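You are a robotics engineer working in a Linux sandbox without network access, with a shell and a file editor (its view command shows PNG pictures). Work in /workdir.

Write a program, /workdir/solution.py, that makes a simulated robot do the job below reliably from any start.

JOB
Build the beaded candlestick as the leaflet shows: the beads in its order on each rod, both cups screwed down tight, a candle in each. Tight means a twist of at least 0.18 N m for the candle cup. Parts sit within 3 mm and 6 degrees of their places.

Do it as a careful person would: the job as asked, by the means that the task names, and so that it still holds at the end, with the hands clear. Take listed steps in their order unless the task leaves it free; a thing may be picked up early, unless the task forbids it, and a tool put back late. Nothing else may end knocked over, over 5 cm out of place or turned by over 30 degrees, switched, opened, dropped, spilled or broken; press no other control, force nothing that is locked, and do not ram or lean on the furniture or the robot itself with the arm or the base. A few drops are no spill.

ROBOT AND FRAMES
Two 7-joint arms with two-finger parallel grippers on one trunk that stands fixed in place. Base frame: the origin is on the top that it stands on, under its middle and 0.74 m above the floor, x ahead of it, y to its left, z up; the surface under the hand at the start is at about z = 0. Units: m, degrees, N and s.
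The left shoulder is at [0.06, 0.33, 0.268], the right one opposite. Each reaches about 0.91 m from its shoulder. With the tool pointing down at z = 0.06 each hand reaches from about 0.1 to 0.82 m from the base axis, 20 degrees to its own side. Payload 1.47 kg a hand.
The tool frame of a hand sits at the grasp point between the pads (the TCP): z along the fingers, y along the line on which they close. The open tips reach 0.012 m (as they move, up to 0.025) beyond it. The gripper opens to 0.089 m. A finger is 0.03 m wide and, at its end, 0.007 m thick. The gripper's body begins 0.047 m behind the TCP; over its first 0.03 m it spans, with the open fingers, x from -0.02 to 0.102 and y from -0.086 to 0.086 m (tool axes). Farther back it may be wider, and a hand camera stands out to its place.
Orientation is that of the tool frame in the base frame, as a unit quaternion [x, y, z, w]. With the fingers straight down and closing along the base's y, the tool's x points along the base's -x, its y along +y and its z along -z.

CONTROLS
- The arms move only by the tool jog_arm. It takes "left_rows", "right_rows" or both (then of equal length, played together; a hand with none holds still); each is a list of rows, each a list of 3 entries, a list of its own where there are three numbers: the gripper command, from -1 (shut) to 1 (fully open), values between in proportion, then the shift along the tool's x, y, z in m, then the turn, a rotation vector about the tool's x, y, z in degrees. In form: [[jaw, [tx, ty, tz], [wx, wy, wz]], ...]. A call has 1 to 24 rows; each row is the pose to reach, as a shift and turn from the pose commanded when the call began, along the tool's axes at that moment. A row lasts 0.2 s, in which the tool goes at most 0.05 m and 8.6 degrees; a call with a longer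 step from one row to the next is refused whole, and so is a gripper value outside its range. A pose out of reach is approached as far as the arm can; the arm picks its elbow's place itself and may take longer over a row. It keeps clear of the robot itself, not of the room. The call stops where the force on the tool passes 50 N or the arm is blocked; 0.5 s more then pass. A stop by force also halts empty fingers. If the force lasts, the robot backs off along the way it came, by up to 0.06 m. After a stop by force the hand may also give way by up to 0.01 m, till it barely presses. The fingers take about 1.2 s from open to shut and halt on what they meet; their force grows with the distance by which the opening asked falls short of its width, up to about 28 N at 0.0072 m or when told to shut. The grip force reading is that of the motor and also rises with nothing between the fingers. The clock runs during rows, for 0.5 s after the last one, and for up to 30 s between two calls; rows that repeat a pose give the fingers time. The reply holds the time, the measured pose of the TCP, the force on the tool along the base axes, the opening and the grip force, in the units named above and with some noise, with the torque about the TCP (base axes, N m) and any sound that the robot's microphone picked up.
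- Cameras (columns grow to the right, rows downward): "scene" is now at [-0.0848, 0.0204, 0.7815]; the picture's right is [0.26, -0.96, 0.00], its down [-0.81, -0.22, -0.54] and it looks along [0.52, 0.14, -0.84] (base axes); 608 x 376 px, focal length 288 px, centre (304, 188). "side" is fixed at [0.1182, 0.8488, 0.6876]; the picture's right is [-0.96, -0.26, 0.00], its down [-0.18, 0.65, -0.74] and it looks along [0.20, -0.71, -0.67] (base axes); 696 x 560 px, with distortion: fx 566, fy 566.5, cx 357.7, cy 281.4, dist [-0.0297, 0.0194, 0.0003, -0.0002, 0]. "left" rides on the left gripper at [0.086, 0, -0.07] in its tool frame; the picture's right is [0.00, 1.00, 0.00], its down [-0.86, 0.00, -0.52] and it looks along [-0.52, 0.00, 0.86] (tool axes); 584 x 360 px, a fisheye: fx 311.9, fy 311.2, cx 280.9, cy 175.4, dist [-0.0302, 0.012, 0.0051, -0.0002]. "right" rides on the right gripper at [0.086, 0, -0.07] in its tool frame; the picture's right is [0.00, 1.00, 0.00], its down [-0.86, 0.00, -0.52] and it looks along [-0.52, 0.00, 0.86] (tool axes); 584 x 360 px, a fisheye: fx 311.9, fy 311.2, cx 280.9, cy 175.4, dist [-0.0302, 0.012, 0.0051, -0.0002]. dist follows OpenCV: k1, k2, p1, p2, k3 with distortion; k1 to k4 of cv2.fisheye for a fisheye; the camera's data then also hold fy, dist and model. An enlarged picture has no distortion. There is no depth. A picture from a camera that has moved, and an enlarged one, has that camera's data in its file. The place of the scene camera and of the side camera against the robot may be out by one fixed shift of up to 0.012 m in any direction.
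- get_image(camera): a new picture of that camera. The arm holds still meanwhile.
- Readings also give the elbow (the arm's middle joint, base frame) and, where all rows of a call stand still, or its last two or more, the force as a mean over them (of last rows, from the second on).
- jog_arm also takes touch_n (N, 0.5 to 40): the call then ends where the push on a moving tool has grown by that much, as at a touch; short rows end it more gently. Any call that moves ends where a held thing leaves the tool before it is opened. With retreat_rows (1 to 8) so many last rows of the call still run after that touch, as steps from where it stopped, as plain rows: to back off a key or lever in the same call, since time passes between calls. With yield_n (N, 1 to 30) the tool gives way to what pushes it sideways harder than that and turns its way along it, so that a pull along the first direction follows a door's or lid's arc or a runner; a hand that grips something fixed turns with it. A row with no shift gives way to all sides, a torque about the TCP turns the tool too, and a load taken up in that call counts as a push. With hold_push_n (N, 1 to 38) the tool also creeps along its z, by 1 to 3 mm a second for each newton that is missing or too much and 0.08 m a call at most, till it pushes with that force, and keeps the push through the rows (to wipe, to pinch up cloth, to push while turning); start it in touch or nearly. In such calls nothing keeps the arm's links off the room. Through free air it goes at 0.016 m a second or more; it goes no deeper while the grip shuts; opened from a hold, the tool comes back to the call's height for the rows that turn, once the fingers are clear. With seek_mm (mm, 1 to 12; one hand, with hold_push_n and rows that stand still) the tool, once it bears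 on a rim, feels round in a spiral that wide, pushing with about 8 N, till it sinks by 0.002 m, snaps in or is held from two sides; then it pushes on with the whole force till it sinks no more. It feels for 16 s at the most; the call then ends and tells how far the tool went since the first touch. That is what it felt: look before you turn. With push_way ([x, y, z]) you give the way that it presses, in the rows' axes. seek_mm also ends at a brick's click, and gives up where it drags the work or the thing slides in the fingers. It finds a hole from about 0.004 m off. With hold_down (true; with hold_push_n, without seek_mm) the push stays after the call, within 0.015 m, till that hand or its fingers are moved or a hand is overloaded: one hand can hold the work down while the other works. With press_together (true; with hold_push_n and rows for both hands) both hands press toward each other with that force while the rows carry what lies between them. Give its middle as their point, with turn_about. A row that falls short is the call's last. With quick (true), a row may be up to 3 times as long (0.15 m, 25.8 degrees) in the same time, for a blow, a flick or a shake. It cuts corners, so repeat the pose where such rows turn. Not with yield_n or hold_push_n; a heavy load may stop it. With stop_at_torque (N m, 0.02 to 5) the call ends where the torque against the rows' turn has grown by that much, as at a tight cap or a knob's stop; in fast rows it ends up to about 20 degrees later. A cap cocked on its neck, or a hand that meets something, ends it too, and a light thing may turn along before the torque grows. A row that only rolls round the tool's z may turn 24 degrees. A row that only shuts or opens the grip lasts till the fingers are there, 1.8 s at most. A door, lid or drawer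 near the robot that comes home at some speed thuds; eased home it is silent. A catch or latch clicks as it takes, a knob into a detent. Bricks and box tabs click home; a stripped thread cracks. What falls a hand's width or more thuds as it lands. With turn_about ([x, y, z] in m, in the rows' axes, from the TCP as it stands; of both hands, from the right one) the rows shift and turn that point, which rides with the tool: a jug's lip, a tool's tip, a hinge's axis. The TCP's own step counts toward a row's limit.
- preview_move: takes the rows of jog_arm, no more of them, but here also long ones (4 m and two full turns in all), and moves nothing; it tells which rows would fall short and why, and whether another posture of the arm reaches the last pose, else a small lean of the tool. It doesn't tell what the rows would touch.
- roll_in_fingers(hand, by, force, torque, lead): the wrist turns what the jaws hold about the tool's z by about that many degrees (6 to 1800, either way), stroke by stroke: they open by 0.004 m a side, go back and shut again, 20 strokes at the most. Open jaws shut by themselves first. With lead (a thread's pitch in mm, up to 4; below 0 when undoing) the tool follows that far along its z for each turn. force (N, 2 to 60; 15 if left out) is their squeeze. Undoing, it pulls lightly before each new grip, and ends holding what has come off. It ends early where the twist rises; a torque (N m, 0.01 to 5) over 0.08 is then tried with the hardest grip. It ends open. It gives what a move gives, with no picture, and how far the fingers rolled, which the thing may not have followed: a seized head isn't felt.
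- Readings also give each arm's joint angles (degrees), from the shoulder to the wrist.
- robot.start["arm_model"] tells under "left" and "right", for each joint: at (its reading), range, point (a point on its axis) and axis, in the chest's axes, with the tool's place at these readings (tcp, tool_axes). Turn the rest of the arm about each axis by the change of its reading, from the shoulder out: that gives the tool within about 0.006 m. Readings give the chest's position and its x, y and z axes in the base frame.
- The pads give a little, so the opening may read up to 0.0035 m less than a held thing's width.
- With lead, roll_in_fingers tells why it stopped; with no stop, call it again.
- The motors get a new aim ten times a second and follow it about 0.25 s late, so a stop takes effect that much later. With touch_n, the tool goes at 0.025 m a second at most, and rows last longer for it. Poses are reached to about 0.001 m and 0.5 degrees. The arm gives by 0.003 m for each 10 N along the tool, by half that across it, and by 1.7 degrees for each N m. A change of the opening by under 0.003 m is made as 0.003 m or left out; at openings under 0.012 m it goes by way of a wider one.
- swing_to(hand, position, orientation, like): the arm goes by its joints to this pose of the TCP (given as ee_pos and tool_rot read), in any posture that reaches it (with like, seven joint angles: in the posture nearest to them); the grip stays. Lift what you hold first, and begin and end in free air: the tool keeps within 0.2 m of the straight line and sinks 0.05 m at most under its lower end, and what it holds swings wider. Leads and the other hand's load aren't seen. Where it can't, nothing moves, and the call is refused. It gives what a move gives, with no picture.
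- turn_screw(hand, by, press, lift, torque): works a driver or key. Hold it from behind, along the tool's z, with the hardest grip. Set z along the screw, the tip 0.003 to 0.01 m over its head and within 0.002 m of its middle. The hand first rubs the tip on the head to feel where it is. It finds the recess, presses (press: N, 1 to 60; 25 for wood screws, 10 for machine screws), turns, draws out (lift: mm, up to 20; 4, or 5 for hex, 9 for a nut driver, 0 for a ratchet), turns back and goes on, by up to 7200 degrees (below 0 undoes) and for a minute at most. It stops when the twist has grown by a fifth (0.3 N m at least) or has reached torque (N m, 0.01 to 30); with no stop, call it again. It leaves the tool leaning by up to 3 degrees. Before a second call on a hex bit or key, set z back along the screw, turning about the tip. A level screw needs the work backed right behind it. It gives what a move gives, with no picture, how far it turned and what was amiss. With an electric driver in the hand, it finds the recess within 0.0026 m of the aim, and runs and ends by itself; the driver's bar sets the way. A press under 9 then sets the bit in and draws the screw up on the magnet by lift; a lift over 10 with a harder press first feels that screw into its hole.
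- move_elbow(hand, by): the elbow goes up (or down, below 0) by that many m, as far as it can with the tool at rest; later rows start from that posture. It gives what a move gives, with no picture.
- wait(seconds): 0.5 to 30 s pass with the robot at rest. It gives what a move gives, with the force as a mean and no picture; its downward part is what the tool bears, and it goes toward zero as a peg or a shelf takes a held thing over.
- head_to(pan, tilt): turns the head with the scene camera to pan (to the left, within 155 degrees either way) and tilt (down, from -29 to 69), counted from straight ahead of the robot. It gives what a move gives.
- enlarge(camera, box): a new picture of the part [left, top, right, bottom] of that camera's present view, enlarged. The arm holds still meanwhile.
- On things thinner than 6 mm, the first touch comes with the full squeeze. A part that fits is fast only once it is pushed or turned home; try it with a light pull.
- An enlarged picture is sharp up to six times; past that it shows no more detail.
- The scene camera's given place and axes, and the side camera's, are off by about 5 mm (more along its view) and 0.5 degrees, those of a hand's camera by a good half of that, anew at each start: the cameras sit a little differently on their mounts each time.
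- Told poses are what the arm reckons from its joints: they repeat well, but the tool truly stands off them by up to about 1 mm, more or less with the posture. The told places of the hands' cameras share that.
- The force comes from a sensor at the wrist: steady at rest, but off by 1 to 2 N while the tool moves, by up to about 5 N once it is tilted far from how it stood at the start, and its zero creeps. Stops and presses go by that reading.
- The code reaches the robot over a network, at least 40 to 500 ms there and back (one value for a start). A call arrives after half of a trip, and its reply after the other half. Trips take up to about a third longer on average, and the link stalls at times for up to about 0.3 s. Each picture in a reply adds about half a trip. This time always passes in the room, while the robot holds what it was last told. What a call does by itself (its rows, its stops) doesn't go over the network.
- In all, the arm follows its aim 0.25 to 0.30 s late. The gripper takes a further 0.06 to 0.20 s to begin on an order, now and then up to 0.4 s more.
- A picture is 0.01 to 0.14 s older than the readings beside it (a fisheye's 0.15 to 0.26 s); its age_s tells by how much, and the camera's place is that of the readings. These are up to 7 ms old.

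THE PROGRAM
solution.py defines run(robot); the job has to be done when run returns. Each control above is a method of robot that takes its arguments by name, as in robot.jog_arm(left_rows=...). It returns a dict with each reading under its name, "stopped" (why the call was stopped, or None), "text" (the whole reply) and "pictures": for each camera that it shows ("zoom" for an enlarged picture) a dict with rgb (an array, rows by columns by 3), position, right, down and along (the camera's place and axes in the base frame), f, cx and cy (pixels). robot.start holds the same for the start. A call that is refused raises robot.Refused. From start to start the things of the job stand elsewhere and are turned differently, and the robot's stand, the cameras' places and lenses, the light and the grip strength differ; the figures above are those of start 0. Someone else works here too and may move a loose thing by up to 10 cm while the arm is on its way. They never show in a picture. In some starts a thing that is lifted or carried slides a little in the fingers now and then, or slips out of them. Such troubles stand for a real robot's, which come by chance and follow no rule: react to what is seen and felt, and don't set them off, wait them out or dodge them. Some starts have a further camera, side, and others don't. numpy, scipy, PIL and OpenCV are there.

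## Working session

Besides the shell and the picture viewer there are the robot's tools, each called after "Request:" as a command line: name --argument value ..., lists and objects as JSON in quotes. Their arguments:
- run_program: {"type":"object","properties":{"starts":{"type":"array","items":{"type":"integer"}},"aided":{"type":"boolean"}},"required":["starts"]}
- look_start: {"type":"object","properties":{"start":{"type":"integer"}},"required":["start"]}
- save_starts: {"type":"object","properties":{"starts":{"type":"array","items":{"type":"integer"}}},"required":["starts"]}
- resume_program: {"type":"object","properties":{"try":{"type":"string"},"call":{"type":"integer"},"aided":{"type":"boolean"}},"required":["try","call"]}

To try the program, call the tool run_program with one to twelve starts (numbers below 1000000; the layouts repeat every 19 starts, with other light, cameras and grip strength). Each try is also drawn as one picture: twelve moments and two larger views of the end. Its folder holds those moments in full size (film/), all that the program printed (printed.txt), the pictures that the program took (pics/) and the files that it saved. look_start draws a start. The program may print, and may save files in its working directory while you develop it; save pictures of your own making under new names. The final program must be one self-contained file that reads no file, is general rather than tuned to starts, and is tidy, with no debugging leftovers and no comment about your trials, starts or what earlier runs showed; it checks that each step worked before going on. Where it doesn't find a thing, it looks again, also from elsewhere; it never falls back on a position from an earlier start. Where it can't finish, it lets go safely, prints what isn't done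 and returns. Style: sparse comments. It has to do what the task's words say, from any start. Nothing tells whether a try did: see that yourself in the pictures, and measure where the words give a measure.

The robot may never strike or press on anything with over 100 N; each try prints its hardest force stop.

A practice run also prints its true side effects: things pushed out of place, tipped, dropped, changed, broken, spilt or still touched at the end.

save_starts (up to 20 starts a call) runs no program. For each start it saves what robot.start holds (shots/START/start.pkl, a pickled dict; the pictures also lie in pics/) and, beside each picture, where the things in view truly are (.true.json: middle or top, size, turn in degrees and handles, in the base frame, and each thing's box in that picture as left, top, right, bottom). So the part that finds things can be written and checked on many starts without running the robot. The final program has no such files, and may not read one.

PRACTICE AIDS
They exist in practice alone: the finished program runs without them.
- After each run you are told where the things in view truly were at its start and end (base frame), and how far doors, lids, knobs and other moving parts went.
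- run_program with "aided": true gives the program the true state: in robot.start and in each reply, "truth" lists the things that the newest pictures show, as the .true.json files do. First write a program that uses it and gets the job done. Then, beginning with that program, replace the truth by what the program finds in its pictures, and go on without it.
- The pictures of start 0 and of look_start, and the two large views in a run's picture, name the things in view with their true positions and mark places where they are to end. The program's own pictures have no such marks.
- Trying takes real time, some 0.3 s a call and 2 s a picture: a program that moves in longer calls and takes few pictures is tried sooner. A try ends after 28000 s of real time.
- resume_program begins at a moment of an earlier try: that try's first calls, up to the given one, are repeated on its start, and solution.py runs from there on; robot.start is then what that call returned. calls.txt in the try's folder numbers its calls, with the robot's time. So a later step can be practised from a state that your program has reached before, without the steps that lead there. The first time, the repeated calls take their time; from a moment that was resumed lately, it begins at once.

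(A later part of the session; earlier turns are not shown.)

```bash
cd /workdir; cat src/50_rig.py src/55_world.py src/60_plan.py
```

```text
# ---------------------------------------------------------------- moving and looking

HANDS = ("left", "right")
FELL_SHORT = "the arm fell short"


class Trouble(Exception):
    """A step didn't work; the caller looks again and tries another way."""


def other(hand):
    return HANDS[hand == "left"]


class Rig:
    """The robot, with the poses and openings that it was last told."""

    def __init__(self, robot):
        self.robot, self.state = robot, robot.start
        self.aim = {hand: self.pose(hand) for hand in HANDS}
        self.opening = {hand: self.width(hand) for hand in HANDS}
        self.offset = {camera: np.zeros(6) for camera in HANDS + ("scene",)}
        self.grey, self.rng = {}, np.random.default_rng(0)

    def call(self, name, **arguments):
        try:
            reply = getattr(self.robot, name)(**arguments)
        except self.robot.Refused as refusal:
            raise Trouble(f"{name} was refused: {refusal}") from None
        if "left_ee_pos" in reply:
            self.state = reply
        return reply

    def pose(self, hand):
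        return np.array(self.state[hand + "_ee_pos"]), Rotation.from_quat(self.state[hand + "_tool_rot"]).as_matrix()

    def joints(self, hand):
        return np.radians(self.state[hand + "_joint angles"])

    def width(self, hand):
        return self.state[hand + "_gripper_width"]

    def force(self, hand):
        return np.array(self.state[hand + "_contact_force"])

    def twist(self, hand):
        return self.state[hand + "_wrist_torque"][2]

    def balls(self, hand):
        return whole_arm_balls(hand, self.joints(hand), self.width(hand))

    def jaw(self, hand):
        return float(np.clip(2 * self.opening[hand] / FULL_OPEN - 1, -1, 1))

    def grip(self, hand, opening):
        self.opening[hand] = min(opening, FULL_OPEN)
        self.call("jog_arm", **{hand + "_rows": [[self.jaw(hand), [0, 0, 0], [0, 0, 0]]] * 2})
        return self.width(hand)

    def line(self, hand, p, R=None, speed=0.15, **options):
        """A straight move of the tool; returns why it was stopped, or None."""
        R = self.aim[hand][1] if R is None else R
        while True:
            p0, R0 = self.aim[hand]
            shift, turn = R0.T @ (p - p0), Rotation.from_matrix(R0.T @ R).as_rotvec(degrees=True)
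            count = int(max(np.linalg.norm(shift) / (0.2 * speed), np.linalg.norm(turn) / 7.5)) + 1
            shares = [min(i / count, 1) for i in range(1, min(count + 1, 24) + 1)]
            rows = [[self.jaw(hand), (shift * s).tolist(), (turn * s).tolist()] for s in shares]
            reply = self.call("jog_arm", **{hand + "_rows": rows}, **options)
            share = shares[-1]
            self.aim[hand] = p0 + share * (p - p0), R0 @ Rotation.from_rotvec(turn * share, degrees=True).as_matrix()
            missed = np.linalg.norm(self.pose(hand)[0] - self.aim[hand][0]) > 0.005
            if reply["stopped"] or missed:
                self.aim[hand] = self.pose(hand)
                return reply["stopped"] or FELL_SHORT
            if share == 1:
                return None

    def swing(self, space, goal, boxes):
        hand = space.hand
        route = joint_route(space, self.joints(hand), goal, boxes, self.rng)
        if route is None:
            raise Trouble("no clear way for the arm")
        legs = list(zip(route, route[1:]))
        while legs:
            a, b = legs.pop(0)
            origins, axes = link_frames(hand, np.linspace(a, b, 9))
            tcp = origins[6]
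            if (np.linalg.norm(tcp - np.linspace(tcp[0], tcp[-1], 9), axis=1).max() > 0.08
                    or tcp[:, 2].min() < tcp[[0, -1], 2].min() - 0.02):
                legs[:0] = [(a, (a + b) / 2), ((a + b) / 2, b)]
                continue
            reply = self.call("swing_to", hand=hand, position=tcp[-1].tolist(), like=np.degrees(b).tolist(),
                              orientation=Rotation.from_matrix(axes[6][-1]).as_quat().tolist())
            self.aim[hand] = tcp[-1], axes[6][-1]
            elbows = link_frames(hand, np.array([b, self.joints(hand)]))[0][2]
            if reply["stopped"] or np.linalg.norm(elbows[0] - elbows[1]) > 0.04 or abs(self.joints(hand)[5] - b[5]) > 0.3:
                self.aim[hand] = self.pose(hand)
                raise Trouble(f"the swing went astray: {reply['stopped']}")

    def enlarge(self, camera, box):
        reply = self.call("enlarge", camera=camera, box=[int(round(edge)) for edge in box])
        view = View(reply["pictures"]["zoom"], self.offset[camera])
        view.camera, view.grey = camera, self.grey.get(camera, view.grey)
        view.hide_balls(TRUNK_BALLS - (0, 0, 0, 0.003))
        for hand in HANDS:
            view.hide_balls(self.balls(hand)[:(BALL_LINK <= 4).sum() if hand == camera else None])
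        if camera in HANDS:
            view.width = self.width(camera)
            view.hide_hand(view.width)
        return view

    def look(self, hand, points):
        """An enlarged picture that takes in the points."""
        p, R = self.pose(hand)
        pixels = fisheye_pixel((points - p) @ R)
        half = max(np.ptp(pixels, axis=0).max() / 2 + 12, 48)
        middle = np.clip((pixels.min(0) + pixels.max(0)) / 2, 12, np.subtract(FISHEYE_SIZE, 12))
        return self.enlarge(hand, np.r_[np.maximum(middle - half, 0), np.minimum(middle + half, FISHEYE_SIZE)])


def fisheye_pixel(local):
    """Where points of the tool's frame show in the hand's camera."""
    c = (local - MOUNT_AT) @ MOUNT_AXES.T
    angle = np.arctan2(np.hypot(c[..., :1], c[..., 1:2]), c[..., 2:])
    return (281, 175) + 312 * angle * (1 - 0.025 * angle ** 2) * unit(c[..., :2])


# ---------------------------------------------------------------- what stands on the table

TALL, SHORT = 0, 1
ROD_NAMES = ("tall", "short")
LEAFLET_ORDER = ((SPACER, ROUND, DISC, BARREL, DISC, ROUND, SMALL, SPACER, DISH, CUP),
                 (SPACER, BARREL, DISC, SMALL, ROUND, SPACER, DISH, CUP))
TIP_HEIGHTS, FIRST_SEAT, CUP_ENTRY, THREAD_DEGREES = (0.172, 0.136), 0.017, 0.002, 2100
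PEGS = list(product((-0.06, 0, 0.06), (-0.1, -0.043, 0.014))) + [(0.008, 0.088), (-0.058, 0.088)]
RING = (0.066, 0.088)


class Stand:
    """The base plate with its two rods and what is on them."""

    def __init__(self):
        self.stacks, self.tips = ([], []), []
        self.turned, self.tight = [0, 0], [False, False]

    def stand_on(self, plate, way):
        self.tips = [plate.world((way * x, 0), z) for x, z in zip((0.05, -0.05), TIP_HEIGHTS)]

    @property
    def plate(self):
        along = self.tips[TALL] - self.tips[SHORT]
        return Slab(np.mean(self.tips, 0)[:2], math.atan2(along[1], along[0]), PLATE_HALF, PLATE_TOP)

    def seats(self, rod):
        """The height of each part's bottom, and of the next one's."""
        seats = [FIRST_SEAT]
        for kind in self.stacks[rod]:
            if kind is CUP and not self.tight[rod]:
                seats[-1] = np.interp(self.turned[rod], (0, THREAD_DEGREES), (TIP_HEIGHTS[rod] - CUP_ENTRY, seats[-1]))
            seats.append(seats[-1] + {DISH: 0.005, CUP: 0.015}.get(kind, kind.height))
        return seats

    def parts(self, rod):
        return [Part(kind, np.r_[self.tips[rod][:2], seat - kind.bottom], UP)
                for kind, seat in zip(self.stacks[rod], self.seats(rod))]

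    def mouth(self, rod):
        """Where the next part's bottom enters: the rod's tip or the cup's rim."""
        if CUP in self.stacks[rod]:
            return self.parts(rod)[self.stacks[rod].index(CUP)].at + CUP.top * UP
        return self.tips[rod]

    def landmark(self, rod):
        """The shape by which the mouth is found, and its place."""
        if CUP in self.stacks[rod]:
            return CUP, self.mouth(rod) - CUP.top * UP
        bare = TIP_HEIGHTS[rod] - self.seats(rod)[-1]
        return next(end for end in ROD_ENDS if -end.bottom < bare), self.tips[rod]

    def balls(self, rod):
        tip = self.tips[rod]
        shaft = np.linspace(tip - 0.003 * UP, tip * (1, 1, 0), 50)
        collar = tip * (1, 1, 0) + circles((0.011, FIRST_SEAT), 16)[0]
        return np.vstack([as_balls(shaft, 0.003), as_balls(collar, 0)] + [part.balls for part in self.parts(rod)])

    @property
    def top(self):
        return max([TIP_HEIGHTS[TALL]] + [part.at[2] + part.kind.top for rod in (TALL, SHORT) for part in self.parts(rod)[-1:]])

    def support(self, views):
        """How well the pictures show the rods' ends and the uppermost parts where they are thought to be."""
        shifts, total = grid(0.004, 0.001), 0.0
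        for rod in (TALL, SHORT):
            for shape, at in [self.landmark(rod)] + [(part.kind, part.at) for part in self.parts(rod)[-1:]]:
                total += pose_scores(shape, views, at + shifts, UP + 0 * shifts, 0.0006)[1].max()
        return total


class World:
    def __init__(self, room):
        self.room, self.stand, self.boards, self.parts, self.surveys = room, Stand(), [], [], 0

    @property
    def slabs(self):
        return self.boards + ([self.stand.plate] if self.stand.tips else [])

    def things(self, but=None):
        """Balls round everything on the table."""
        balls = [part.balls for part in self.parts if part is not but]
        balls += [as_balls(slab.rim(0.005)[0] - 0.003 * UP, 0) for slab in self.slabs]
        for board, side in zip(self.boards, (-1, 1)):
            balls.append(as_balls(board.world(np.multiply(PEGS, (1, side)), board.top + 0.004), 0.0025))
            ring = circles([(0.017, 0.016), (0.012, 0.016), (0.017, 0.008)], 22)[0]
            balls.append(as_balls(board.world(np.multiply(RING, (1, side)), board.top) + ring, 0.0005))
        balls += [self.stand.balls(rod) for rod in range(len(self.stand.tips))]
        return np.vstack(balls + [np.zeros((0, 4))])

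    def headroom(self):
        """Large balls over wherever the rods may be, to keep the swings above them."""
        middle = self.stand.plate.middle if self.stand.tips else (0.3, 0.13)
        return as_balls(grid(0.1, 0.05) + np.r_[middle, self.stand.top - 0.055], 0.055)

    def read(self, views, held):
        """Finds the boards, the base and the loose parts."""
        self.boards = sorted(slab_guesses(views, BOARD_HALF, BOARD_TOP, [], 2), key=lambda board: board.middle[1])
        options = []
        for plate, way in product(slab_guesses(views, PLATE_HALF, PLATE_TOP, self.boards, 2), (1, -1)):
            self.stand.stand_on(plate, way)
            options.append((self.stand.support(views) + 2 * plate.score, self.stand.tips))
        self.stand.tips = max(options, key=lambda option: option[0])[1]
        free = self.room.gap(TABLE) > 0.005
        for foot in ((0, 0, 0), *SHOULDER.values()):
            free &= np.linalg.norm((TABLE - foot)[..., :2], axis=-1) > 0.066
        for rod, tip in enumerate(self.stand.tips):
            free &= np.linalg.norm((TABLE - tip)[..., :2], axis=-1) > 0.018
            for view, part in product(views, self.stand.parts(rod)):
                view.hide(part.at + 1.1 * part.kind.hull)
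        used = self.stand.stacks[TALL] + self.stand.stacks[SHORT] + held
        before, self.parts = self.parts, find_parts(views, self.slabs, free, {kind: kind.count - used.count(kind) for kind in KINDS})
        for part, old in product(self.parts, before):
            if np.linalg.norm(part.at - old.at) < 0.01:
                part.failed = old.failed


# ---------------------------------------------------------------- choosing grasps

LEANS = np.arange(-90, 51, 10)
SIGHT_LEAN = -46
GRIP_HEIGHTS = {DISH: (0.004,), CUP: (0.007,), CANDLE: (0.018, 0.006, -0.006, -0.018)}
FINGER_PLAY = 0.004

Grasp = namedtuple("Grasp", "cost part p R hold opening rough")
Approach = namedtuple("Approach", "cost hand q high low R")


class Hold:
    """A part between the fingers, in the tool's frame; play is how far its axis may have been misjudged (degrees)."""

    def __init__(self, kind, at, axis, play=3.0):
        self.kind, self.at, self.axis, self.play = kind, at, axis, play
        self.taken, self.failures = (at, axis), 0

    @property
    def key(self):
        return tuple(np.round(np.r_[self.at * 10, self.axis], 2))

    @property
    def bottom(self):
        return self.at + self.kind.bottom * self.axis

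    @property
    def hull(self):
        return self.at + self.kind.hull @ frame_on(self.axis).T

    @property
    def balls(self):
        reach = max(self.kind.height / 2 - 0.6 * self.kind.radius, 0)
        return as_balls(self.at + np.linspace(-reach, reach, 6)[:, None] * self.axis, 1.08 * self.kind.radius)

    @property
    def boxes(self):
        skin = self.at + self.kind.skin @ frame_on(self.axis).T
        slices = np.array_split(skin[skin[:, 0].argsort()], 4)
        low, high = np.array([piece.min(0) for piece in slices]), np.array([piece.max(0) for piece in slices])
        middles, halves = hand_boxes(2 * self.kind.radius)
        return np.vstack([middles, (low + high) / 2]), np.vstack([halves, (high - low) / 2 + 0.001])

    @property
    def releasing(self):
        return hand_boxes(2 * (self.kind.radius + FINGER_PLAY), 2 * self.kind.radius)


def turn_between(a, b):
    """The least rotation that takes one direction to another."""
    normal = np.cross(a, b)
    return Rotation.from_rotvec(unit(normal) * math.atan2(np.linalg.norm(normal), a @ b)).as_matrix()


def angle_between(a, b):
    return np.degrees(np.arccos(np.clip((a * b).sum(-1), -1, 1)))


def grasp_options(part, space, play, rough):
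    """Grasps that stay above the ground, with what they cost before clearance counts. They close across the part's axis
    and come from its top; rough ones only serve to move it, and need do neither."""
    kind, any_way = part.kind, rough and part.kind.is_bead
    opening = 2 * ((kind.size if any_way else kind.radius) + play)
    corners, tip = box_corners(hand_boxes(opening, 2 * kind.radius)), tip_reach(2 * kind.radius)
    spots = np.array(list(product(GRIP_HEIGHTS.get(kind, (0,)), (-0.011, -0.008, -0.004, 0, 0.004, 0.008, 0.011),
                                  (0.016, 0.012, 0.009, 0.007, 0.0055, 0.0045))))
    margin = np.minimum(0.0147 - np.abs(spots[:, 1]), spots[:, 2] - 0.001)
    spot_cost = 1.6 * (np.maximum(0.009 - margin, 0) / 0.0055) ** 2 + 4 * np.abs(spots[:, 1]) - 10 * spots[:, 2]
    spot_cost += 60 * np.maximum(-0.006 - spots[:, 0], 0)
    options = []
    for way, lean in product((1, -1) if kind.is_bead != rough else (1,), LEANS):
        up = UP if any_way else way * part.axis
        side = unit(np.cross(UP, up) + (1e-6, 0, 0))
        R = np.stack([side, np.cross(up, side), up], 1) @ about(2, np.radians(np.arange(0, 360, 15))) @ tool_down(0, lean)
        axis = tool_down(0, lean)[2] * (1 if kind.is_bead else way)
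        middles = np.column_stack([spots[:, 1], 0 * margin, tip - spots[:, 2]]) - spots[:, :1] * axis
        for R in R[(R[:, 2, 2] < -0.3) & (np.abs(R[:, 2, 1]) < 0.55)]:
            p, lowest = part.at - middles @ R.T, corners[np.argsort(corners @ R[2])[:24]] @ R.T
            clear = (space.ground_gap(p[:, None] + lowest).min(1) > 0.0002).reshape(-1, 6)
            cost = spot_cost + 0.8 * abs(math.sin(math.radians(lean - SIGHT_LEAN))) + 1.5 * abs(R[2, 1])
            cost = cost + abs(math.sin(2 * math.asin(0.99 * part.axis @ R[:, 1]))) + 0.5 * (way < 0 and rough)
            for i in (6 * np.arange(len(clear)) + clear.argmax(1))[clear.any(1)]:
                hold = Hold(kind, middles[i], part.axis @ R if any_way else axis)
                options.append(Grasp(cost[i], part, p[i], R, hold, opening, rough))
    return options


def with_clearance(grasps, space, least):
    """Those of one part's grasps that the hand can come down to, with a cost for tight ones."""
    part, boxes = grasps[0].part, hand_boxes(grasps[0].opening, 2 * grasps[0].part.kind.radius)
    p, R = np.array([grasp.p for grasp in grasps]), np.array([grasp.R for grasp in grasps])
    gap = np.full(len(p), 1.0)
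    for rise in (0, 0.008, 0.02, 0.04, 0.06):
        rows = np.flatnonzero(gap > least)
        if len(rows):
            at = p[rows] + rise * UP
            own = boxes_to_balls(at, R[rows], (boxes[0][4:], boxes[1][4:]), part.balls)
            gap[rows] = np.minimum.reduce([gap[rows], space.hand_gap(at, R[rows], boxes, 0.01), np.where(own > 0, 1, -1)])
    return [grasp._replace(cost=grasp.cost + 1.2 * (max(0.006 - g, 0) / 0.006) ** 2)
            for grasp, g in zip(grasps, gap) if g > least]


def approach(space, low, R, rise, boxes, near):
    """A posture at a height or a shift from a tool pose from which the arm comes straight to it, or None."""
    high = low + (rise if np.ndim(rise) else rise * UP)
    tried = []
    for q, cost in zip(*ranked_postures(space, high, R, boxes, near)):
        if len(tried) < 6 and all(np.abs(q - before).max() > 0.25 for before in tried):
            tried.append(q)
            end, share = follow_line(space, q, low, R, boxes)
            if share == 1:
                return Approach(cost + 20 * max(0.02 - space.arm_gap(end[None], boxes)[0], 0), space.hand, q, high, low, R)
    return None


class Placer:
    """Finds how a hand lowers a held part onto one rod."""

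    def __init__(self, stand, rod, spaces, near, margin=0.0005):
        self.stand, self.rod, self.spaces, self.near, self.margin = stand, rod, spaces, near, margin
        self.mouth, self.seat = stand.mouth(rod), stand.seats(rod)[-1]
        self.own, self.hover = stand.balls(rod), stand.top + 0.025
        self.postures, self.depths, self.plans = {}, {}, {}

    def tcp(self, hold, R, z):
        """Where the tool is with the part's bottom over the mouth at heights z."""
        return self.mouth * (1, 1, 0) + np.multiply.outer(z, UP) - R @ hold.bottom

    def heights(self, kind):
        """The heights of the part's bottom from where it may first be let go down to where it is home."""
        if kind is CUP:
            return np.array([self.mouth[2] - CUP_ENTRY - 0.002])
        first = max(self.mouth[2] - (0.014 if kind is CANDLE else 0.025), self.seat + 0.005)
        return np.linspace(first, self.seat + 0.001, int((first - self.seat) / 0.004) + 2)

    def fall_cost(self, kind, z):
        fall = z - self.heights(kind)[-1]
        return 5 * fall + 25 * max(fall - 0.06, 0)

    def least(self, kind, z):
        """The gap to keep; only the way in, which can't be spared, may be tighter."""
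        return np.where(z < self.heights(kind)[0] - 1e-6, 0.002, self.margin)

    def deepest(self, hold):
        """How low the part gets before the hand meets this rod or its beads, or None."""
        if hold.key not in self.depths:
            R, z = frame_on(hold.axis).T, self.heights(hold.kind)
            clear = np.cumprod(boxes_to_balls(self.tcp(hold, R, z), R, hold.releasing, self.own) > self.least(hold.kind, z))
            self.depths[hold.key] = z[clear.sum() - 1] if clear[0] else None
        return self.depths[hold.key]

    def ranked(self, hand, hold):
        if (hand, hold.key[3:]) not in self.postures:
            found = []
            for R in about(2, np.radians(np.arange(0, 360, 20))) @ frame_on(hold.axis).T:
                q, cost = ranked_postures(self.spaces[hand], self.tcp(hold, R, self.hover), R, hold.boxes, self.near[hand])
                found += [(c, posture, R) for c, posture in zip(cost[:1], q)]
            self.postures[hand, hold.key[3:]] = sorted(found, key=lambda option: option[0])
        return self.postures[hand, hold.key[3:]]

    def lowest(self, hand, hold, q, R, start):
        """How low the part gets from a posture that holds it at a height over the mouth; None if not low enough."""
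        space, deepest = self.spaces[hand], self.deepest(hold)
        if deepest is None:
            return None
        z = np.linspace(start, deepest, int((start - deepest) / 0.012) + 2)
        p = self.tcp(hold, R, z)
        need = np.minimum(0.007, boxes_to_balls(p, R, hold.releasing, self.own) - 1e-5)
        last = max(np.cumprod(space.hand_gap(p, R, hold.releasing, 0.005) > need).sum() - 1, 0)
        lowest = start + (z[last] - start) * follow_line(space, q, p[last], R, hold.boxes)[1]
        return lowest if lowest < self.heights(hold.kind)[0] + 1e-6 else None

    def plan(self, hand, hold):
        """The best approach, or None; its low end is where the part is let go."""
        if (hand, hold.key) not in self.plans:
            best, deepest = None, self.deepest(hold)
            for cost, q, R in self.ranked(hand, hold) if deepest else ():
                if best and 0.4 * cost + self.fall_cost(hold.kind, deepest) > best.cost - 0.05:
                    break
                lowest = self.lowest(hand, hold, q, R, self.hover)
                if lowest and (not best or 0.4 * cost + self.fall_cost(hold.kind, lowest) < best.cost):
                    best = Approach(0.4 * cost + self.fall_cost(hold.kind, lowest), hand, q,
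                                    self.tcp(hold, R, self.hover), self.tcp(hold, R, lowest), R)
            self.plans[hand, hold.key] = best
        return self.plans[hand, hold.key]


def choose_grasp(parts, spaces_without, placer, rise, near, play, least):
    """The best grasp on any of the parts and the approach to it, or None."""
    spaces = {part: spaces_without(part) for part in parts}
    options = [grasp._replace(cost=grasp.cost + part.reluctance(grasp.R))
               for part in parts for grasp in grasp_options(part, spaces[part][None], play, not placer)]
    options.sort(key=lambda grasp: grasp.cost)
    best, best_cost, reaches = None, np.inf, {}
    for start in range(0, len(options), 200):
        if options[start].cost + 0.9 > best_cost:
            break
        chunk = []
        for part in parts:
            own = [grasp for grasp in options[start:start + 200] if grasp.part is part]
            chunk += with_clearance(own, spaces[part][None], least) if own else []
        if placer:
            chunk = [grasp for grasp in chunk if placer.deepest(grasp.hold)]
        fall = [placer.fall_cost(grasp.hold.kind, placer.deepest(grasp.hold)) if placer else 0 for grasp in chunk]
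        for extra, grasp in sorted(zip(fall, chunk), key=lambda pair: pair[0] + pair[1].cost):
            if grasp.cost + extra + 0.7 > best_cost:
                break
            for hand in HANDS:
                key, space = (hand, grasp.part, grasp.R.tobytes()), spaces[grasp.part][hand]
                if key not in reaches:
                    boxes = grasp.hold.releasing
                    free = (space.hand_gap(grasp.p + np.outer(np.linspace(0, rise, 6), UP), grasp.R, boxes, 0.01) > least).all()
                    reaches[key] = free and approach(space, grasp.p, grasp.R, rise, boxes, near[hand])
                down = reaches[key]
                if not down or grasp.cost + extra + 0.4 * down.cost + 0.2 > best_cost:
                    continue
                onto = placer.plan(hand, grasp.hold) if placer else down._replace(cost=0)
                if onto and grasp.cost + 0.4 * down.cost + onto.cost < best_cost:
                    best, best_cost = (grasp, down), grasp.cost + 0.4 * down.cost + onto.cost
    return best


def visible_share(p, R, boxes, balls, targets):
    """For the tool at n places, the share of the target points that its camera sees past the hand and the balls."""
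    local = (targets - p[:, None]) @ R
    rays = MOUNT_AT + (local - MOUNT_AT)[:, :, None] * np.linspace(0.15, 0.95, 28)[:, None]
    gap = reduce(np.minimum, (box_distance(np.moveaxis(rays, -1, 0), *box) for box in list(zip(*boxes))[:11]))
    for ball in balls:
        gap = np.minimum(gap, np.linalg.norm(rays - ball[:3], axis=-1) - ball[3])
    pixel = fisheye_pixel(local)
    return ((gap.min(-1) > 0.002) & (np.abs(pixel - (292, 180)) < (200, 160)).all(-1)).mean(1)
```

```bash
cd /workdir; sed -n 1,330p src/70_job.py
```

```text
# ---------------------------------------------------------------- the job

STATIONS = {"left": (0.62, 0.52, 0.42, 0.32, 0.22, 0.12), "right": (0.02, -0.08, -0.18, -0.28, -0.36)}
TILES = ([85, 0, 290, 205], [272, 0, 477, 205])
TIGHT_TWIST, ASKED_TWIST = 0.22, 0.3


class Lost(Trouble):
    """Something isn't where it was last seen."""


class Job:
    def __init__(self, robot):
        self.rig, self.world = Rig(robot), None
        self.held, self.rest, self.calibrated = dict.fromkeys(HANDS), {}, set()

    # getting about

    def space(self, hand, things=None, other_arm=None):
        return Space(hand, self.world.room, self.world.slabs, self.world.things() if things is None else things,
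                     self.rig.balls(other(hand)) if other_arm is None else other_arm)

    def spaces(self, but=None):
        """Each arm's free space while the other one rests, and under None that of a hand alone."""
        things = self.world.things(but)
        spaces = {hand: self.space(hand, things, whole_arm_balls(other(hand), self.rest[other(hand)], FULL_OPEN))
                  for hand in HANDS}
        return {**spaces, None: self.space("left", things, np.zeros((0, 4)))}

    def boxes(self, hand):
        return self.held[hand].boxes if self.held[hand] else hand_boxes(self.rig.width(hand))

    def near(self):
        return {hand: self.rig.joints(hand) for hand in HANDS}

    def swing(self, hand, q):
        self.rig.swing(self.space(hand, np.vstack([self.world.things(), self.world.headroom()])), q, self.boxes(hand))

    def go(self, hand, poses):
        """Swings to the best of some (place, axes, cost)."""
        space, boxes, options = self.space(hand), self.boxes(hand), []
        for p, R, extra in poses:
            if space.hand_gap(np.array([p]), R, boxes)[0] > 0.01:
                q, cost = ranked_postures(space, p, R, boxes, self.rig.joints(hand))
                options += list(zip(cost[:1] + extra, q))
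        for _, q in sorted(options, key=lambda option: option[0])[:4]:
            with suppress(Trouble):
                self.swing(hand, q)
                return q
        raise Trouble(f"the {hand} hand finds no way")

    def park(self, hand):
        if hand in self.rest:
            if np.abs(self.rig.joints(hand) - self.rest[hand]).max() < 0.15:
                return
            with suppress(Trouble):
                return self.swing(hand, self.rest[hand])
        side = 1 if hand == "left" else -1
        self.rest[hand] = self.go(hand, [
            (np.array([x, side * y, z]), tool_down(side * yaw, tilt), -3 * (z + y))
            for x, y, z, yaw, tilt in product((0.2, 0.26), (0.3, 0.35, 0.42), (0.3, 0.42), (0, 60, -60), (0, 25))])

    def is_clear(self, space, waypoints, R):
        """Whether hand and arm get through straight moves from here."""
        hand, boxes = space.hand, self.boxes(space.hand)
        q, (at, R0) = self.rig.joints(hand), self.rig.aim[hand]
        least = min(0.007, space.hand_gap(at[None], R0, boxes)[0] - 0.001)
        for p in waypoints:
            line = np.linspace(at, p, int(np.linalg.norm(p - at) / 0.008) + 2)[1:]
            if space.hand_gap(line, R, boxes).min() < least:
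                return False
            at, (q, share) = p, follow_line(space, q, p, R, boxes)
            if share < 1:
                return False
        return True

    def way_to(self, space, p, R):
        """Waypoints to a place nearby, straight or over what is between; or None."""
        at = self.rig.aim[space.hand][0]
        arches = [[np.r_[at[:2], z], np.r_[p[:2], z], p] for z in max(at[2], p[2]) + np.array([0, 0.04, 0.1])]
        return next((way for way in [[p]] + arches if self.is_clear(space, way, R)), None)

    def feel_along(self, hand, way, R, touch_n=6):
        for p in way:
            stop = self.rig.line(hand, p, R, touch_n=touch_n)
            self.check_hold(hand)
            if stop:
                raise (Trouble if stop == FELL_SHORT else Lost)(f"the {hand} hand was stopped: {stop}")

    def travel(self, approach, places, R):
        """Takes a hand to the first of the places that it has a way to, if need be by its approach's posture."""
        hand = approach.hand
        for afresh in (False, True):
            if afresh:
                self.rise(hand)
                self.swing(hand, approach.q)
            for p in places:
                way = self.way_to(self.space(hand), p, R)
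                if way:
                    return self.feel_along(hand, way, R)
        raise Trouble("no clear line for the hand")

    def rise(self, hand):
        """Lifts a hand straight up till it is above the rods, or as far as the arm goes."""
        (p, R), boxes = self.rig.aim[hand], self.boxes(hand)
        lift = self.world.stand.top + 0.02 - p[2] - (box_corners(boxes) @ R[2]).min()
        if lift > 0.005:
            share = follow_line(self.space(hand), self.rig.joints(hand), p + lift * UP, R, boxes)[1]
            stop = share and self.rig.line(hand, p + share * lift * UP, touch_n=12)
            self.check_hold(hand)
            if stop and stop != FELL_SHORT:
                raise Lost(f"the {hand} hand caught on something")

    def check_hold(self, hand):
        hold = self.held[hand]
        if hold and ("left the tool" in str(self.rig.state.get("stopped"))
                     or self.rig.width(hand) < 0.6 * min(2 * hold.kind.radius, hold.kind.height)):
            self.held[hand] = None
            raise Lost(f"the {hold.kind.name} slipped out of the fingers")

    # looking

    def peek(self, hand, bases, R, targets, before=()):
        """Moves to where the targets show, near one of the bases and away from earlier views, and takes a picture."""
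        ring = np.vstack([(0, 0, 0), circles([(r, 0) for r in (0.02, 0.033, 0.046, 0.06, 0.075)], 12)[0]])
        places, hold, space = (np.array(bases)[:, None] + ring).reshape(-1, 3), self.held[hand], self.space(hand)
        balls = hold.balls if hold else ()
        cost = 8 * np.linalg.norm(places - bases[0], axis=1) - 4 * visible_share(places, R, self.boxes(hand), balls, targets)
        for view in before:
            middle = targets.mean(0)
            cost += 0.08 * np.maximum(20 - angle_between(unit(places + R @ MOUNT_AT - middle), unit(view.at - middle)), 0)
        cost[space.hand_gap(places, R, self.boxes(hand)) < 0.007] = np.inf
        for i in np.argsort(cost)[:min(30, np.isfinite(cost).sum())]:
            way = self.way_to(space, places[i], R)
            if way:
                self.feel_along(hand, way, R)
                p, R = self.rig.pose(hand)
                shown = targets.mean(0) + 0.01 * CORNERS + (targets - targets.mean(0))[:, None]
                return self.rig.look(hand, np.vstack([shown.reshape(-1, 3)] + ([p + hold.hull @ R.T] if hold else [])))
        raise Trouble("no place to look from")

    def read_room(self):
        views = []
        for pan, tilt in ((8, 60), (-10, 52), (25, 52)):
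            self.rig.call("head_to", pan=pan, tilt=tilt)
            views.append(self.rig.enlarge("scene", [60, 40, 548, 342]))
            side = side_wall(views)
            back = side and back_wall(views, side)
            if back:
                leaflet = find_leaflet(views, np.array([back - 0.235, side + 0.687, 0]), (0.07, 0.11), 0.004)
                return Room(side + 0.015, back, *leaflet)
        raise Trouble("the walls weren't found")

    def measure_wall(self):
        """The right elbow works close to the side wall, so the right hand has a closer look at it."""
        room = self.world.room
        self.go("right", [((0.33, -0.28, 0.42) - R @ MOUNT_AT, R, abs(turn) * 0.03) for turn in range(-30, 31, 15)
                          for R in [tool_down(turn - 90, -16)]])
        wall = side_wall([self.rig.enlarge("right", [90, 0, 470, 200])])
        if wall and abs(wall - room.side_wall) < 0.05:
            room.side_wall = wall + 0.003

    def calibrate(self, hand):
        rig, views = self.rig, []
        for opening, sides in ((FULL_OPEN, (1, -1)), (0.03, (0,))):
            width = rig.grip(hand, opening)
            p, R = rig.pose(hand)
            for side in sides:
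                middle = (0, side * (width / 2 + 0.003), tip_reach(width) - 0.016)
                views.append(rig.look(hand, p + (middle + CORNERS * (0.013, 0.022, 0.013)) @ R.T))
        offset, share = mount_error(views)
        if share > 0.3:
            rig.offset[hand] = offset
            self.calibrated.add(hand)

    def tiles(self, hand, sway):
        """Pictures of one hand's half of the table from above."""
        views = []
        for i, y in enumerate(STATIONS[hand]):
            camera = np.array([0.31 + 0.05 * (-1) ** (i + sway), y + 0.02 * math.sin(2 * sway), 0.38])
            with suppress(Trouble):
                self.go(hand, [(camera - R @ MOUNT_AT, R, abs(turn) * 0.03) for yaw, turn in product((90, -90), range(-30, 31, 15))
                               for R in [tool_down(yaw + turn, -16)]])
                if hand not in self.calibrated:
                    self.calibrate(hand)
                if not self.held[hand] and self.rig.opening[hand] < FULL_OPEN:
                    self.rig.grip(hand, FULL_OPEN)
                views += [self.rig.enlarge(hand, box) for box in TILES]
        if not views:
            raise Trouble(f"the {hand} hand can't look at the table")
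        self.rig.grey[hand] = table_tone(views)
        for view in views:
            view.grey = np.r_[np.median(tones(view.rgb[::8, ::8])[..., 0]), self.rig.grey[hand][1:]]
        return [view.without(1.15 * self.held[hand].hull) for view in views] if self.held[hand] else views

    def survey(self):
        world, room, views = self.world, self.world.room, []
        for hand in HANDS:
            self.park(other(hand))
            views += self.tiles(hand, world.surveys)
        self.park("right")
        room.leaflet, room.leaflet_yaw = find_leaflet(views, room.leaflet, (0.03, 0.03), 0.003)
        for view in views:
            view.hide_room(room)
        world.read(views, [hold.kind for hold in self.held.values() if hold])
        world.surveys += 1

    # taking parts

    def choose(self, parts, rod):
        """The grasp and approach for one of the parts, fit for putting it on the rod unless that is None."""
        stand = self.world.stand
        placer = None if rod is None else Placer(stand, rod, self.spaces(), self.near(), 0.002)
        for rise, play, least in ((stand.top + 0.025, FINGER_PLAY, 0.001), (0.11, FINGER_PLAY, 0.001),
                                  (0.11, 0.0025, -0.0015), (0.06, 0.0025, -0.0015)):
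            best = choose_grasp(parts, self.spaces, placer, rise, self.near(), play, least)
            if best:
                return best
        return None

    def pick(self, grasp, down):
        rig, world, hand, part = self.rig, self.world, down.hand, grasp.part
        kind = part.kind
        self.park(other(hand))
        rig.grip(hand, grasp.opening)
        self.swing(hand, down.q)
        views, targets = [], part.at + kind.hull[::5] @ frame_on(part.axis).T
        for _ in range(2):
            views.append(self.peek(hand, grasp.p + np.outer((0.055, 0.085, 0.12, 0.17), UP), grasp.R, targets, views))
        seen = locate_closely(part, views, world.slabs)
        note("seen", kind.name, seen.at, seen.axis, "d", (seen.at - part.at) * 1000, "edges %.2f colour %.2f" % (seen.edges, seen.colour))
        if seen.score < 0.3:
            raise Lost(f"the {kind.name} isn't where it was")
        # A small shift is the survey's own error, which the neighbours share.
        close = np.linalg.norm((seen.at - part.at)[:2]) < 0.004
        shifted = settled(seen, world.slabs, np.r_[(part if close else seen).at[:2], seen.at[2]])
        shift = np.clip(seen.at - shifted.at, (-1, -1, -0.001), (1, 1, 0.0003))
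        shifted.failed, shifted.seen_closely = part.failed, True
        world.parts[world.parts.index(part)] = shifted
        space = self.spaces(shifted)[None]
        play = grasp.opening / 2 - (kind.size if grasp.rough and kind.is_bead else kind.radius)
        alike = [option for option in grasp_options(shifted, space, play, grasp.rough)
                 if np.trace(option.R.T @ grasp.R) > 2.88 and (grasp.rough or option.hold.axis @ grasp.hold.axis > 0.999
                                                               and abs((option.hold.at - grasp.hold.at) @ grasp.hold.axis) < 0.008)]
        alike = alike and with_clearance(alike, space, min(0.001, play - FINGER_PLAY))
        if not alike:
            if not part.seen_closely:
                shifted.failed = list(part.failed)
            raise Trouble(f"the {kind.name} lies otherwise than it seemed")
        grasp = min(alike, key=lambda option: option.cost + 60 * np.linalg.norm(option.hold.at - grasp.hold.at)
                    + 3 - np.trace(option.R.T @ grasp.R))
        p, R = grasp.p + shift, grasp.R
        self.travel(down, [np.r_[p[:2], max(rig.aim[hand][0][2], p[2] + 0.05)], p + 0.1 * UP], R)
        rig.line(hand, p, touch_n=5)
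        note("down", (rig.pose(hand)[0] - p) * 1000, rig.force(hand), "hold", grasp.hold.at, grasp.hold.axis)
        if rig.pose(hand)[0][2] > p[2] + 0.002:
            raise Trouble(f"the fingers didn't get round the {kind.name}")
        width = rig.grip(hand, 0)
        note("grip", width, rig.force(hand))
        least, most = (min(kind.height, 2 * kind.radius), 2 * kind.size) if grasp.rough and kind.is_bead else (2 * kind.radius,) * 2
        if not least - 0.0025 < width < most + 0.0025:
            rig.grip(hand, grasp.opening)
            raise Lost(f"the fingers missed the {kind.name}")
        p, R = rig.pose(hand)
        self.held[hand] = Hold(kind, (seen.at - p) @ R * (1, 0, 1), grasp.hold.axis, 3.0 if seen.axis[2] == 1 else 10.0)
        world.parts.remove(shifted)
        self.rise(hand)

    def set_down(self, hand):
        """Puts the held part on a free spot of the table, as near upright as the hand gets it."""
        rig, world, hold = self.rig, self.world, self.held[hand]
        space, spots = self.space(hand), TABLE[48:180:8, ::8].reshape(-1, 3)
        spots = spots[np.linalg.norm(spots - SHOULDER[hand] * (1, 1, 0), axis=1) < 0.55]
        room = np.minimum.reduce([ball_gaps(as_balls(spots, 0)[:, None], np.vstack([space.things[::3], TRUNK_BALLS])),
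                                  world.room.gap(spots)] + [slab.outside(spots) for slab in world.slabs])
        spots = spots[np.argsort(-np.minimum(room, 0.08) + 0.1 * np.abs(spots - (0.33, 0.1, 0)).sum(1))[:6]]
        turns = [tool_down(0, tilt) for tilt in sorted(range(-70, 71, 5), key=abs)]
        ups = [(R @ hold.axis)[2] for R in turns]
        tilts = np.degrees(np.arccos(np.clip(np.abs(ups) if hold.kind.is_bead else ups, -1, 1)))
        unsteady = tilts if hold.kind is DISH else np.minimum(tilts, np.abs(tilts - 90) + 6)
        for k, spot, yaw in product(np.argsort(unsteady.round(), kind="stable"), spots, np.radians(np.arange(0, 360, 30))):
            R = about(2, yaw) @ turns[k]
            low = spot - R @ hold.at + hold.kind.depth_below(R @ hold.axis) * UP
            low[2] = max(low[2], -(box_corners(hold.releasing) @ R[2]).min())
            if space.hand_gap(low + np.outer((0.001, 0.05, 0.1, 0.2), UP), R, hold.releasing, 0.01).min() > 0.008:
                down = approach(space, low, R, world.stand.top + 0.025, hold.boxes, rig.joints(hand))
                if down:
                    self.swing(hand, down.q)
                    rig.line(hand, low + 0.006 * UP, touch_n=4)
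                    rig.line(hand, low, speed=0.01, touch_n=3)
                    self.let_go(hand)
                    return
        raise Trouble("no room to put the part down")

    def let_go(self, hand):
        self.rig.grip(hand, max(self.rig.width(hand), 2 * self.held[hand].kind.radius) + 2 * FINGER_PLAY)
        self.held[hand] = None
        self.rise(hand)

    def in_the_way(self, wanted):
        """The fewest near neighbours without which one of the wanted parts could be taken, the last of them first."""
        everything = self.world.parts
        apart = {part: min(np.linalg.norm(part.at - other.at) for other in wanted) for part in everything if part not in wanted}
        near = [part for part in sorted(apart, key=apart.get) if apart[part] < 0.13][:5]
        try:
            for count in range(1, len(near) + 1):
                self.world.parts = [part for part in everything if part not in near[:count]]
                if self.choose(wanted, None):
                    return near[:count][::-1]
        finally:
            self.world.parts = everything
        return []

    def fetch(self, kind, rod):
        """Takes a part of a kind; or moves one, or what is in its way, to where it can be taken."""
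        parts = [part for part in self.world.parts if part.kind is kind]
        if not parts:
            raise Lost(f"no {kind.name} is to be seen")
        best = self.choose(parts, rod)
        if not best or best[0].cost > 3:
            rough = self.choose(parts, None)
            best = rough if rough and (not best or rough[0].cost < best[0].cost - 1.5) else best
        best = best or next(filter(None, (self.choose([part], None) for part in self.in_the_way(parts))), None)
        if not best:
            raise Lost(f"no {kind.name} can be gripped")
        grasp, down = best
        note("grasp", kind.name, down.hand, "at", grasp.part.at, grasp.part.axis, "cost %.2f" % grasp.cost, "z", grasp.R[:, 2], not grasp.rough)
        try:
```

```bash
cd /workdir; sed -n 331,650p src/70_job.py
```

```text
            self.pick(grasp, down)
        except Trouble:
            grasp.part.failed.append(grasp.R)
            raise
        if grasp.rough:
            self.set_down(down.hand)
            raise Lost(f"a {grasp.part.kind.name} was moved to get at it")

    # putting parts on

    def aim_at(self, hand, rod, onto):
        """Looks at the rod's mouth and at the held part; returns how far above its nominal height the mouth shows."""
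        stand, hold = self.world.stand, self.held[hand]
        shape, at = stand.landmark(rod)
        targets = at + shape.hull[::3] + 0.003 * unit(shape.hull[::3] * (1, 1, 0))
        tried, views = [], []
        for low in (0, stand.top + 0.005 - stand.mouth(rod)[2]):
            for _ in range(2):
                tried.append(self.peek(hand, onto.high - np.outer((low, low / 2, -0.02), UP), onto.R, targets, tried))
                hold.at, hold.axis, share = locate_held(hold, tried[-1:])
                view = tried[-1].without(hold.at + 1.05 * (hold.hull - hold.at))
                fit = locate_upright(shape, views + [view], at, 0.009)
                note("aim", "hold", hold.at * 1000, hold.axis, "%.2f" % share, "mouth", fit.at, (fit.at - at) * 1000, "%.2f" % fit.share)
                if fit.share > 0.3:
                    views.append(view)
                    break
            else:
                raise Lost("the rod isn't where it was")
        if share < 0.25:
            raise Trouble(f"the {hold.kind.name} doesn't show well in the fingers")
        stand.tips[rod][:2] = fit.at[:2]
        return fit.at[2] - at[2]

    def put_on(self, hand, rod):
        rig, stand, hold = self.rig, self.world.stand, self.held[hand]
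        kind = hold.kind
        self.park(other(hand))
        onto = Placer(stand, rod, self.spaces(), self.near()).plan(hand, hold)
        if not onto:
            hold.failures += 9
            raise Trouble(f"the {kind.name} can't go on as it is held")
        self.swing(hand, onto.q)
        higher = self.aim_at(hand, rod, onto)
        if angle_between(onto.R @ hold.axis, UP) > 15:
            raise Trouble(f"the {kind.name} has turned in the fingers")
        R, placer = turn_between(onto.R @ hold.axis, UP) @ onto.R, Placer(stand, rod, self.spaces(), self.near())
        mouth, trim = placer.mouth + higher * UP, higher * UP
        self.travel(onto, placer.tcp(hold, R, mouth[2] + np.array([0.02, 0.03, 0.045])), R)
        lowest = placer.lowest(hand, hold, rig.joints(hand), R, (rig.aim[hand][0] + R @ hold.bottom)[2])
        if lowest is None:
            raise Trouble(f"the {kind.name} can't be lowered as it is held")

        def lower(z, **options):
            stop = rig.line(hand, placer.tcp(hold, R, z) + trim, R, **options)
            self.check_hold(hand)
            p, turned = rig.pose(hand)
            return stop, mouth - (p + turned @ hold.bottom)

        stop, off = lower(placer.mouth[2] + 0.009, speed=0.05, touch_n=5)
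        trim[:2] += off[:2]
        free = rig.force(hand)
        for force in (4.5, 4.5, 7) if kind is CUP else (7, 10, 13):
            stop, off = lower(max(placer.mouth[2] - 0.008, lowest), speed=0.01, touch_n=force)
            push = rig.force(hand) - free
            note("enter", bool(stop), off * 1000, push)
            if off[2] > (0.0012 if kind is CUP else 0.0045):
                break
            # An early touch shows that the part is farther along the camera's sight than was thought.
            sight = unit(hold.at - MOUNT_AT)
            if off[2] < -0.001 and (R @ sight)[2] < -0.4:
                farther = sight * off[2] / (R @ sight)[2]
                hold.at, hold.taken = hold.at + farther, (hold.taken[0] + farther, hold.taken[1])
            else:
                # Leaning on the mouth's chamfer tells which way its middle lies.
                lower(placer.mouth[2] - off[2] - 0.003, speed=0.01)
                push = rig.force(hand) - free
                note("lean", push)
                trim[:2] += np.clip(0.0006 * push[:2], -0.001, 0.001)
            rig.line(hand, rig.pose(hand)[0] + 0.005 * UP, R)
            lower(placer.mouth[2] + 0.004, speed=0.05)
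        else:
            raise Trouble(f"the {kind.name} didn't go on")
        for _ in range(3 if kind is not CUP else 0):
            if np.linalg.norm(push[:2]) > 1.2:
                trim[:2] += 0.0007 * unit(push[:2])
            stop, off = lower(lowest, touch_n=6)
            push = rig.force(hand) - free
            note("lower", bool(stop), off * 1000, push, "fall %.3f" % (mouth[2] - off[2] - placer.seat))
            if not stop or mouth[2] - off[2] < lowest + 0.005:
                break
        stand.stacks[rod].append(kind)
        self.let_go(hand)
        self.confirm(hand, rod)

    def confirm(self, hand, rod):
        """Sees that the newest part sits on its rod; in doubt, looks for it on the table."""
        stand, views, share = self.world.stand, [], 0.2
        part, (p, R) = stand.parts(rod)[-1], self.rig.aim[hand]
        kind = part.kind
        for _ in range(3):
            with suppress(Trouble):
                views.append(self.peek(hand, p + np.outer((0, 0.03), UP), R, part.at + kind.hull[::5], views))
                fit = locate_upright(kind, views, part.at, 0.005)
                share, colour = fit.share, colour_share(kind, views, fit.at, UP)
                note("confirm", (fit.at - part.at) * 1000, "%.2f %.2f" % (share, colour))
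                if share > 0.28 and colour > 0.3:
                    return
        stand.stacks[rod].pop()
        self.survey()
        loose = sorted((part for part in self.world.parts if part.kind is kind), key=lambda part: part.score)
        missing = kind.count - (stand.stacks[TALL] + stand.stacks[SHORT]).count(kind)
        if share < 0.17 or len(loose) == missing and loose[0].score > 0.42:
            raise Trouble(f"the {kind.name} didn't stay on")
        stand.stacks[rod].append(kind)
        if len(loose) == missing:
            self.world.parts.remove(loose[0])

    def recover(self, trouble, attempt):
        note("TROUBLE", trouble)
        lost = isinstance(trouble, Lost) or attempt % 3 == 2
        for hand in HANDS:
            try:
                self.rise(hand)
                self.check_hold(hand)
            except Lost:
                lost = True
        for hand, hold in self.held.items():
            if hold:
                hold.failures += 1
                if hold.failures > 3:
                    self.set_down(hand)
                    lost = True
        if lost:
            self.survey()

    def persist(self, step):
        """Runs a step till it works, looking again after each trouble."""
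        for attempt in range(10):
            try:
                return step()
            except Trouble as trouble:
                reason = trouble
            with suppress(Trouble):
                self.recover(reason, attempt)
        raise reason

    def add(self, rod):
        """Brings the next part of the leaflet onto a rod."""
        stack = self.world.stand.stacks[rod]
        kind, count = (LEAFLET_ORDER[rod] + (CANDLE,))[len(stack)], len(stack)

        def step():
            for hand, hold in self.held.items():
                if hold and hold.kind is not kind:
                    self.set_down(hand)
                    raise Lost("a part was put down")
            if len(stack) == count:
                if not any(self.held.values()):
                    self.fetch(kind, rod)
                self.put_on(next(hand for hand in HANDS if self.held[hand]), rod)
            if kind is CUP:
                self.tighten(rod)

        self.persist(step)

    # screwing the cups down

    def plan_screwing(self, rod):
        """The approaches of the hand that turns the cup and of the one that holds the base down."""
        stand, shut = self.world.stand, hand_boxes(0)
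        cup, plate, rise = stand.parts(rod)[-1], stand.plate, stand.top + 0.025
        low, boxes = cup.at + 0.024 * UP, hand_boxes(2 * CUP.radius + 0.012)
        sweep = as_balls(low + circles([(0.085, 0.076), (0.04, 0.06), (0.04, 0.12)], 16)[0], 0.035)
        things, corners, presses = self.world.things(), box_corners(shut)[:16], []
        spots = list(product((-0.012, 0, 0.012), (0.028, -0.028))) + list(product((0.081, -0.081), (0.018, 0, -0.018)))
        for (x, y), yaw, tilt, roll in product(spots, range(0, 360, 30), (30, 42, 54), range(0, 360, 90)):
            R = tool_down(math.degrees(plate.yaw) + yaw, tilt) @ about(2, math.radians(roll))
            tips = corners @ R.T
            p = plate.world((x, y), plate.top) - tips[tips[:, 2] < tips[:, 2].min() + 0.002].mean(0)
            presses.append((p, R))
        space = self.space("left", np.vstack([things, sweep]), np.zeros((0, 4)))
        p, R = (np.array(column) for column in zip(*presses))
        gap = np.min([space.hand_gap(p + 0.012 * UP - back * R[:, :, 2], R, shut, 0.01) for back in (0, 0.03, 0.07, 0.12)], 0)
        presses = [presses[i] for i in np.argsort(-gap)[:(gap > 0.008).sum()]]
        best, best_cost = None, np.inf
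        for hand, space in list(self.spaces().items())[:2]:
            overs = [approach(space, low, tool_down(yaw), 0.07, boxes, self.rig.joints(hand)) for yaw in range(0, 360, 30)]
            overs = [over._replace(cost=over.cost + 0.3 * abs(over.q[6])) for over in overs if over]
            if not overs:
                continue
            over, helper = min(overs, key=lambda over: over.cost), other(hand)
            arm = whole_arm_balls(hand, over.q, 0.04) + (0, 0, 0, 0.015)
            space, found = self.space(helper, things, np.vstack([arm, arm - (0, 0, 0.07, 0), sweep])), 0
            for p, R in presses:
                high = p + 0.012 * UP - 0.16 * R[:, 2]
                if found < 12 and space.hand_gap(np.linspace(p + 0.012 * UP, high, 6), R, shut, 0.01).min() > 0.008:
                    press = approach(space, p, R, high - p, shut, self.rig.joints(helper))
                    found += bool(press)
                    if press and over.cost + press.cost < best_cost:
                        best, best_cost = (over, press), over.cost + press.cost
        if not best:
            raise Trouble("the hands can't both get at the candlestick")
        return best

    def twist(self, hand):
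        """Turns the cup on with the hardest grip, in small steps, and returns the greatest twist that it stood."""
        rig = self.rig
        opening = rig.opening[hand]
        if abs(rig.grip(hand, 0) - 2 * CUP.radius) > 0.003:
            rig.grip(hand, opening)
            raise Lost("the cup isn't between the fingers")
        before, twists = rig.twist(hand), [0.0]
        while len(twists) < 18 and twists[-1] < ASKED_TWIST:
            rig.call("jog_arm", **{hand + "_rows": [[-1, [0, 0, 0], [0, 0, 0.7]]] * 2})
            twists.append(rig.twist(hand) - before)
        note("twist", np.round(twists, 2))
        rig.grip(hand, opening)
        rig.aim[hand] = rig.pose(hand)
        return max(twists)

    def screw(self, hand, rod):
        """Rolls the cup down its thread till it is tight."""
        rig, stand = self.rig, self.world.stand
        for _ in range(8):
            reply = rig.call("roll_in_fingers", hand=hand, by=1080, lead=1, torque=ASKED_TWIST, force=15)
            rig.aim[hand], rig.opening[hand] = rig.pose(hand), rig.width(hand)
            stand.turned[rod] += abs(reply.get("fingers rolled", 0))
            note("rolled", reply.get("fingers rolled"), stand.turned[rod], reply["stopped"], rig.pose(hand)[0], rig.force(other(hand)))
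            if reply["stopped"] and self.twist(hand) > TIGHT_TWIST:
                stand.tight[rod] = True
                return
            if stand.turned[rod] > 2 * THREAD_DEGREES:
                break
        raise Trouble("the cup didn't get tight")

    def find_cup(self, views, rod):
        """The fit of the cup on a rod, however far down its thread it is."""
        at = self.world.stand.parts(rod)[-1].at
        return max((locate_upright(CUP, views, at + lift * UP, 0.009) for lift in (0, -0.0025, 0.0025)), key=lambda fit: fit.share)

    def tighten(self, rod):
        rig, stand = self.rig, self.world.stand
        over, press = self.plan_screwing(rod)
        hand, helper = over.hand, press.hand
        note("screw", hand, np.degrees(over.q), "press", press.low, press.R[:, 2], np.degrees(press.q))
        self.park(helper)
        rig.grip(hand, 2 * CUP.radius + 0.012)
        self.swing(hand, over.q)
        cup, views = stand.parts(rod)[-1], []
        for _ in range(2):
            views.append(self.peek(hand, over.low + np.outer((0.05, 0.08), UP), over.R, cup.at + CUP.hull[::5], views))
        fit = self.find_cup(views, rod)
        note("cup", (fit.at - cup.at) * 1000, "%.2f" % fit.share)
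        if fit.share < 0.3:
            raise Lost("the cup isn't where it was")
        stand.tips[rod][:2] = fit.at[:2]
        self.travel(over, [over.low + fit.at - cup.at + 0.05 * UP], over.R)
        rig.grip(helper, 0)
        self.swing(helper, press.q)
        try:
            self.feel_along(helper, [press.low + 0.012 * UP], press.R)
            if not rig.line(helper, press.low - 0.006 * UP, speed=0.01, touch_n=3):
                raise Lost("the base isn't under the finger")
            rig.call("jog_arm", **{helper + "_rows": [[-1, [0, 0, 0], [0, 0, 0]]] * 8},
                     hold_push_n=15, hold_down=True, push_way=(-press.R[2]).tolist())
            rig.aim[helper] = rig.pose(helper)
            note("pressing", rig.pose(helper)[0] - press.low, rig.force(helper))
            last = locate_upright(CUP, [rig.look(hand, fit.at + 1.3 * CUP.hull)], fit.at, 0.004)
            note("cup again", (last.at - fit.at) * 1000, "%.2f" % last.share)
            self.feel_along(hand, [over.low + (last.at if last.share > 0.3 else fit.at) - cup.at], over.R)
            self.screw(hand, rod)
        finally:
            rig.line(hand, rig.aim[hand][0] + 0.04 * UP, touch_n=12)
            rig.line(helper, rig.aim[helper][0] + 0.012 * UP)
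            rig.line(helper, press.high, press.R, touch_n=12)
            self.rise(helper)

    def build(self):
        self.world = World(self.read_room())
        with suppress(Trouble):
            self.park("right")
            self.measure_wall()
        self.persist(self.survey)
        for step in range(len(LEAFLET_ORDER[TALL])):
            for rod in (TALL, SHORT):
                if step < len(LEAFLET_ORDER[rod]):
                    self.add(rod)
        for rod in (SHORT, TALL):
            self.add(rod)

    def finish(self):
        for hand in HANDS:
            with suppress(Trouble):
                self.rise(hand)
                if self.held[hand]:
                    self.set_down(hand)
                self.park(hand)

    def report(self):
        for rod, name in enumerate(ROD_NAMES):
            stand = self.world.stand if self.world else Stand()
            missing = [kind.name for kind in (LEAFLET_ORDER[rod] + (CANDLE,))[len(stand.stacks[rod]):]]
            if CUP in stand.stacks[rod] and not stand.tight[rod]:
                missing.insert(0, "tightening the cup")
            print(f"{name} rod: " + ("not done: " + ", ".join(missing) if missing else "done"))


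def run(robot):
    job = Job(robot)
    try:
        job.build()
    except Trouble as trouble:
        print("Stopped:", trouble)
    if job.world:
        job.finish()
    job.report()
```

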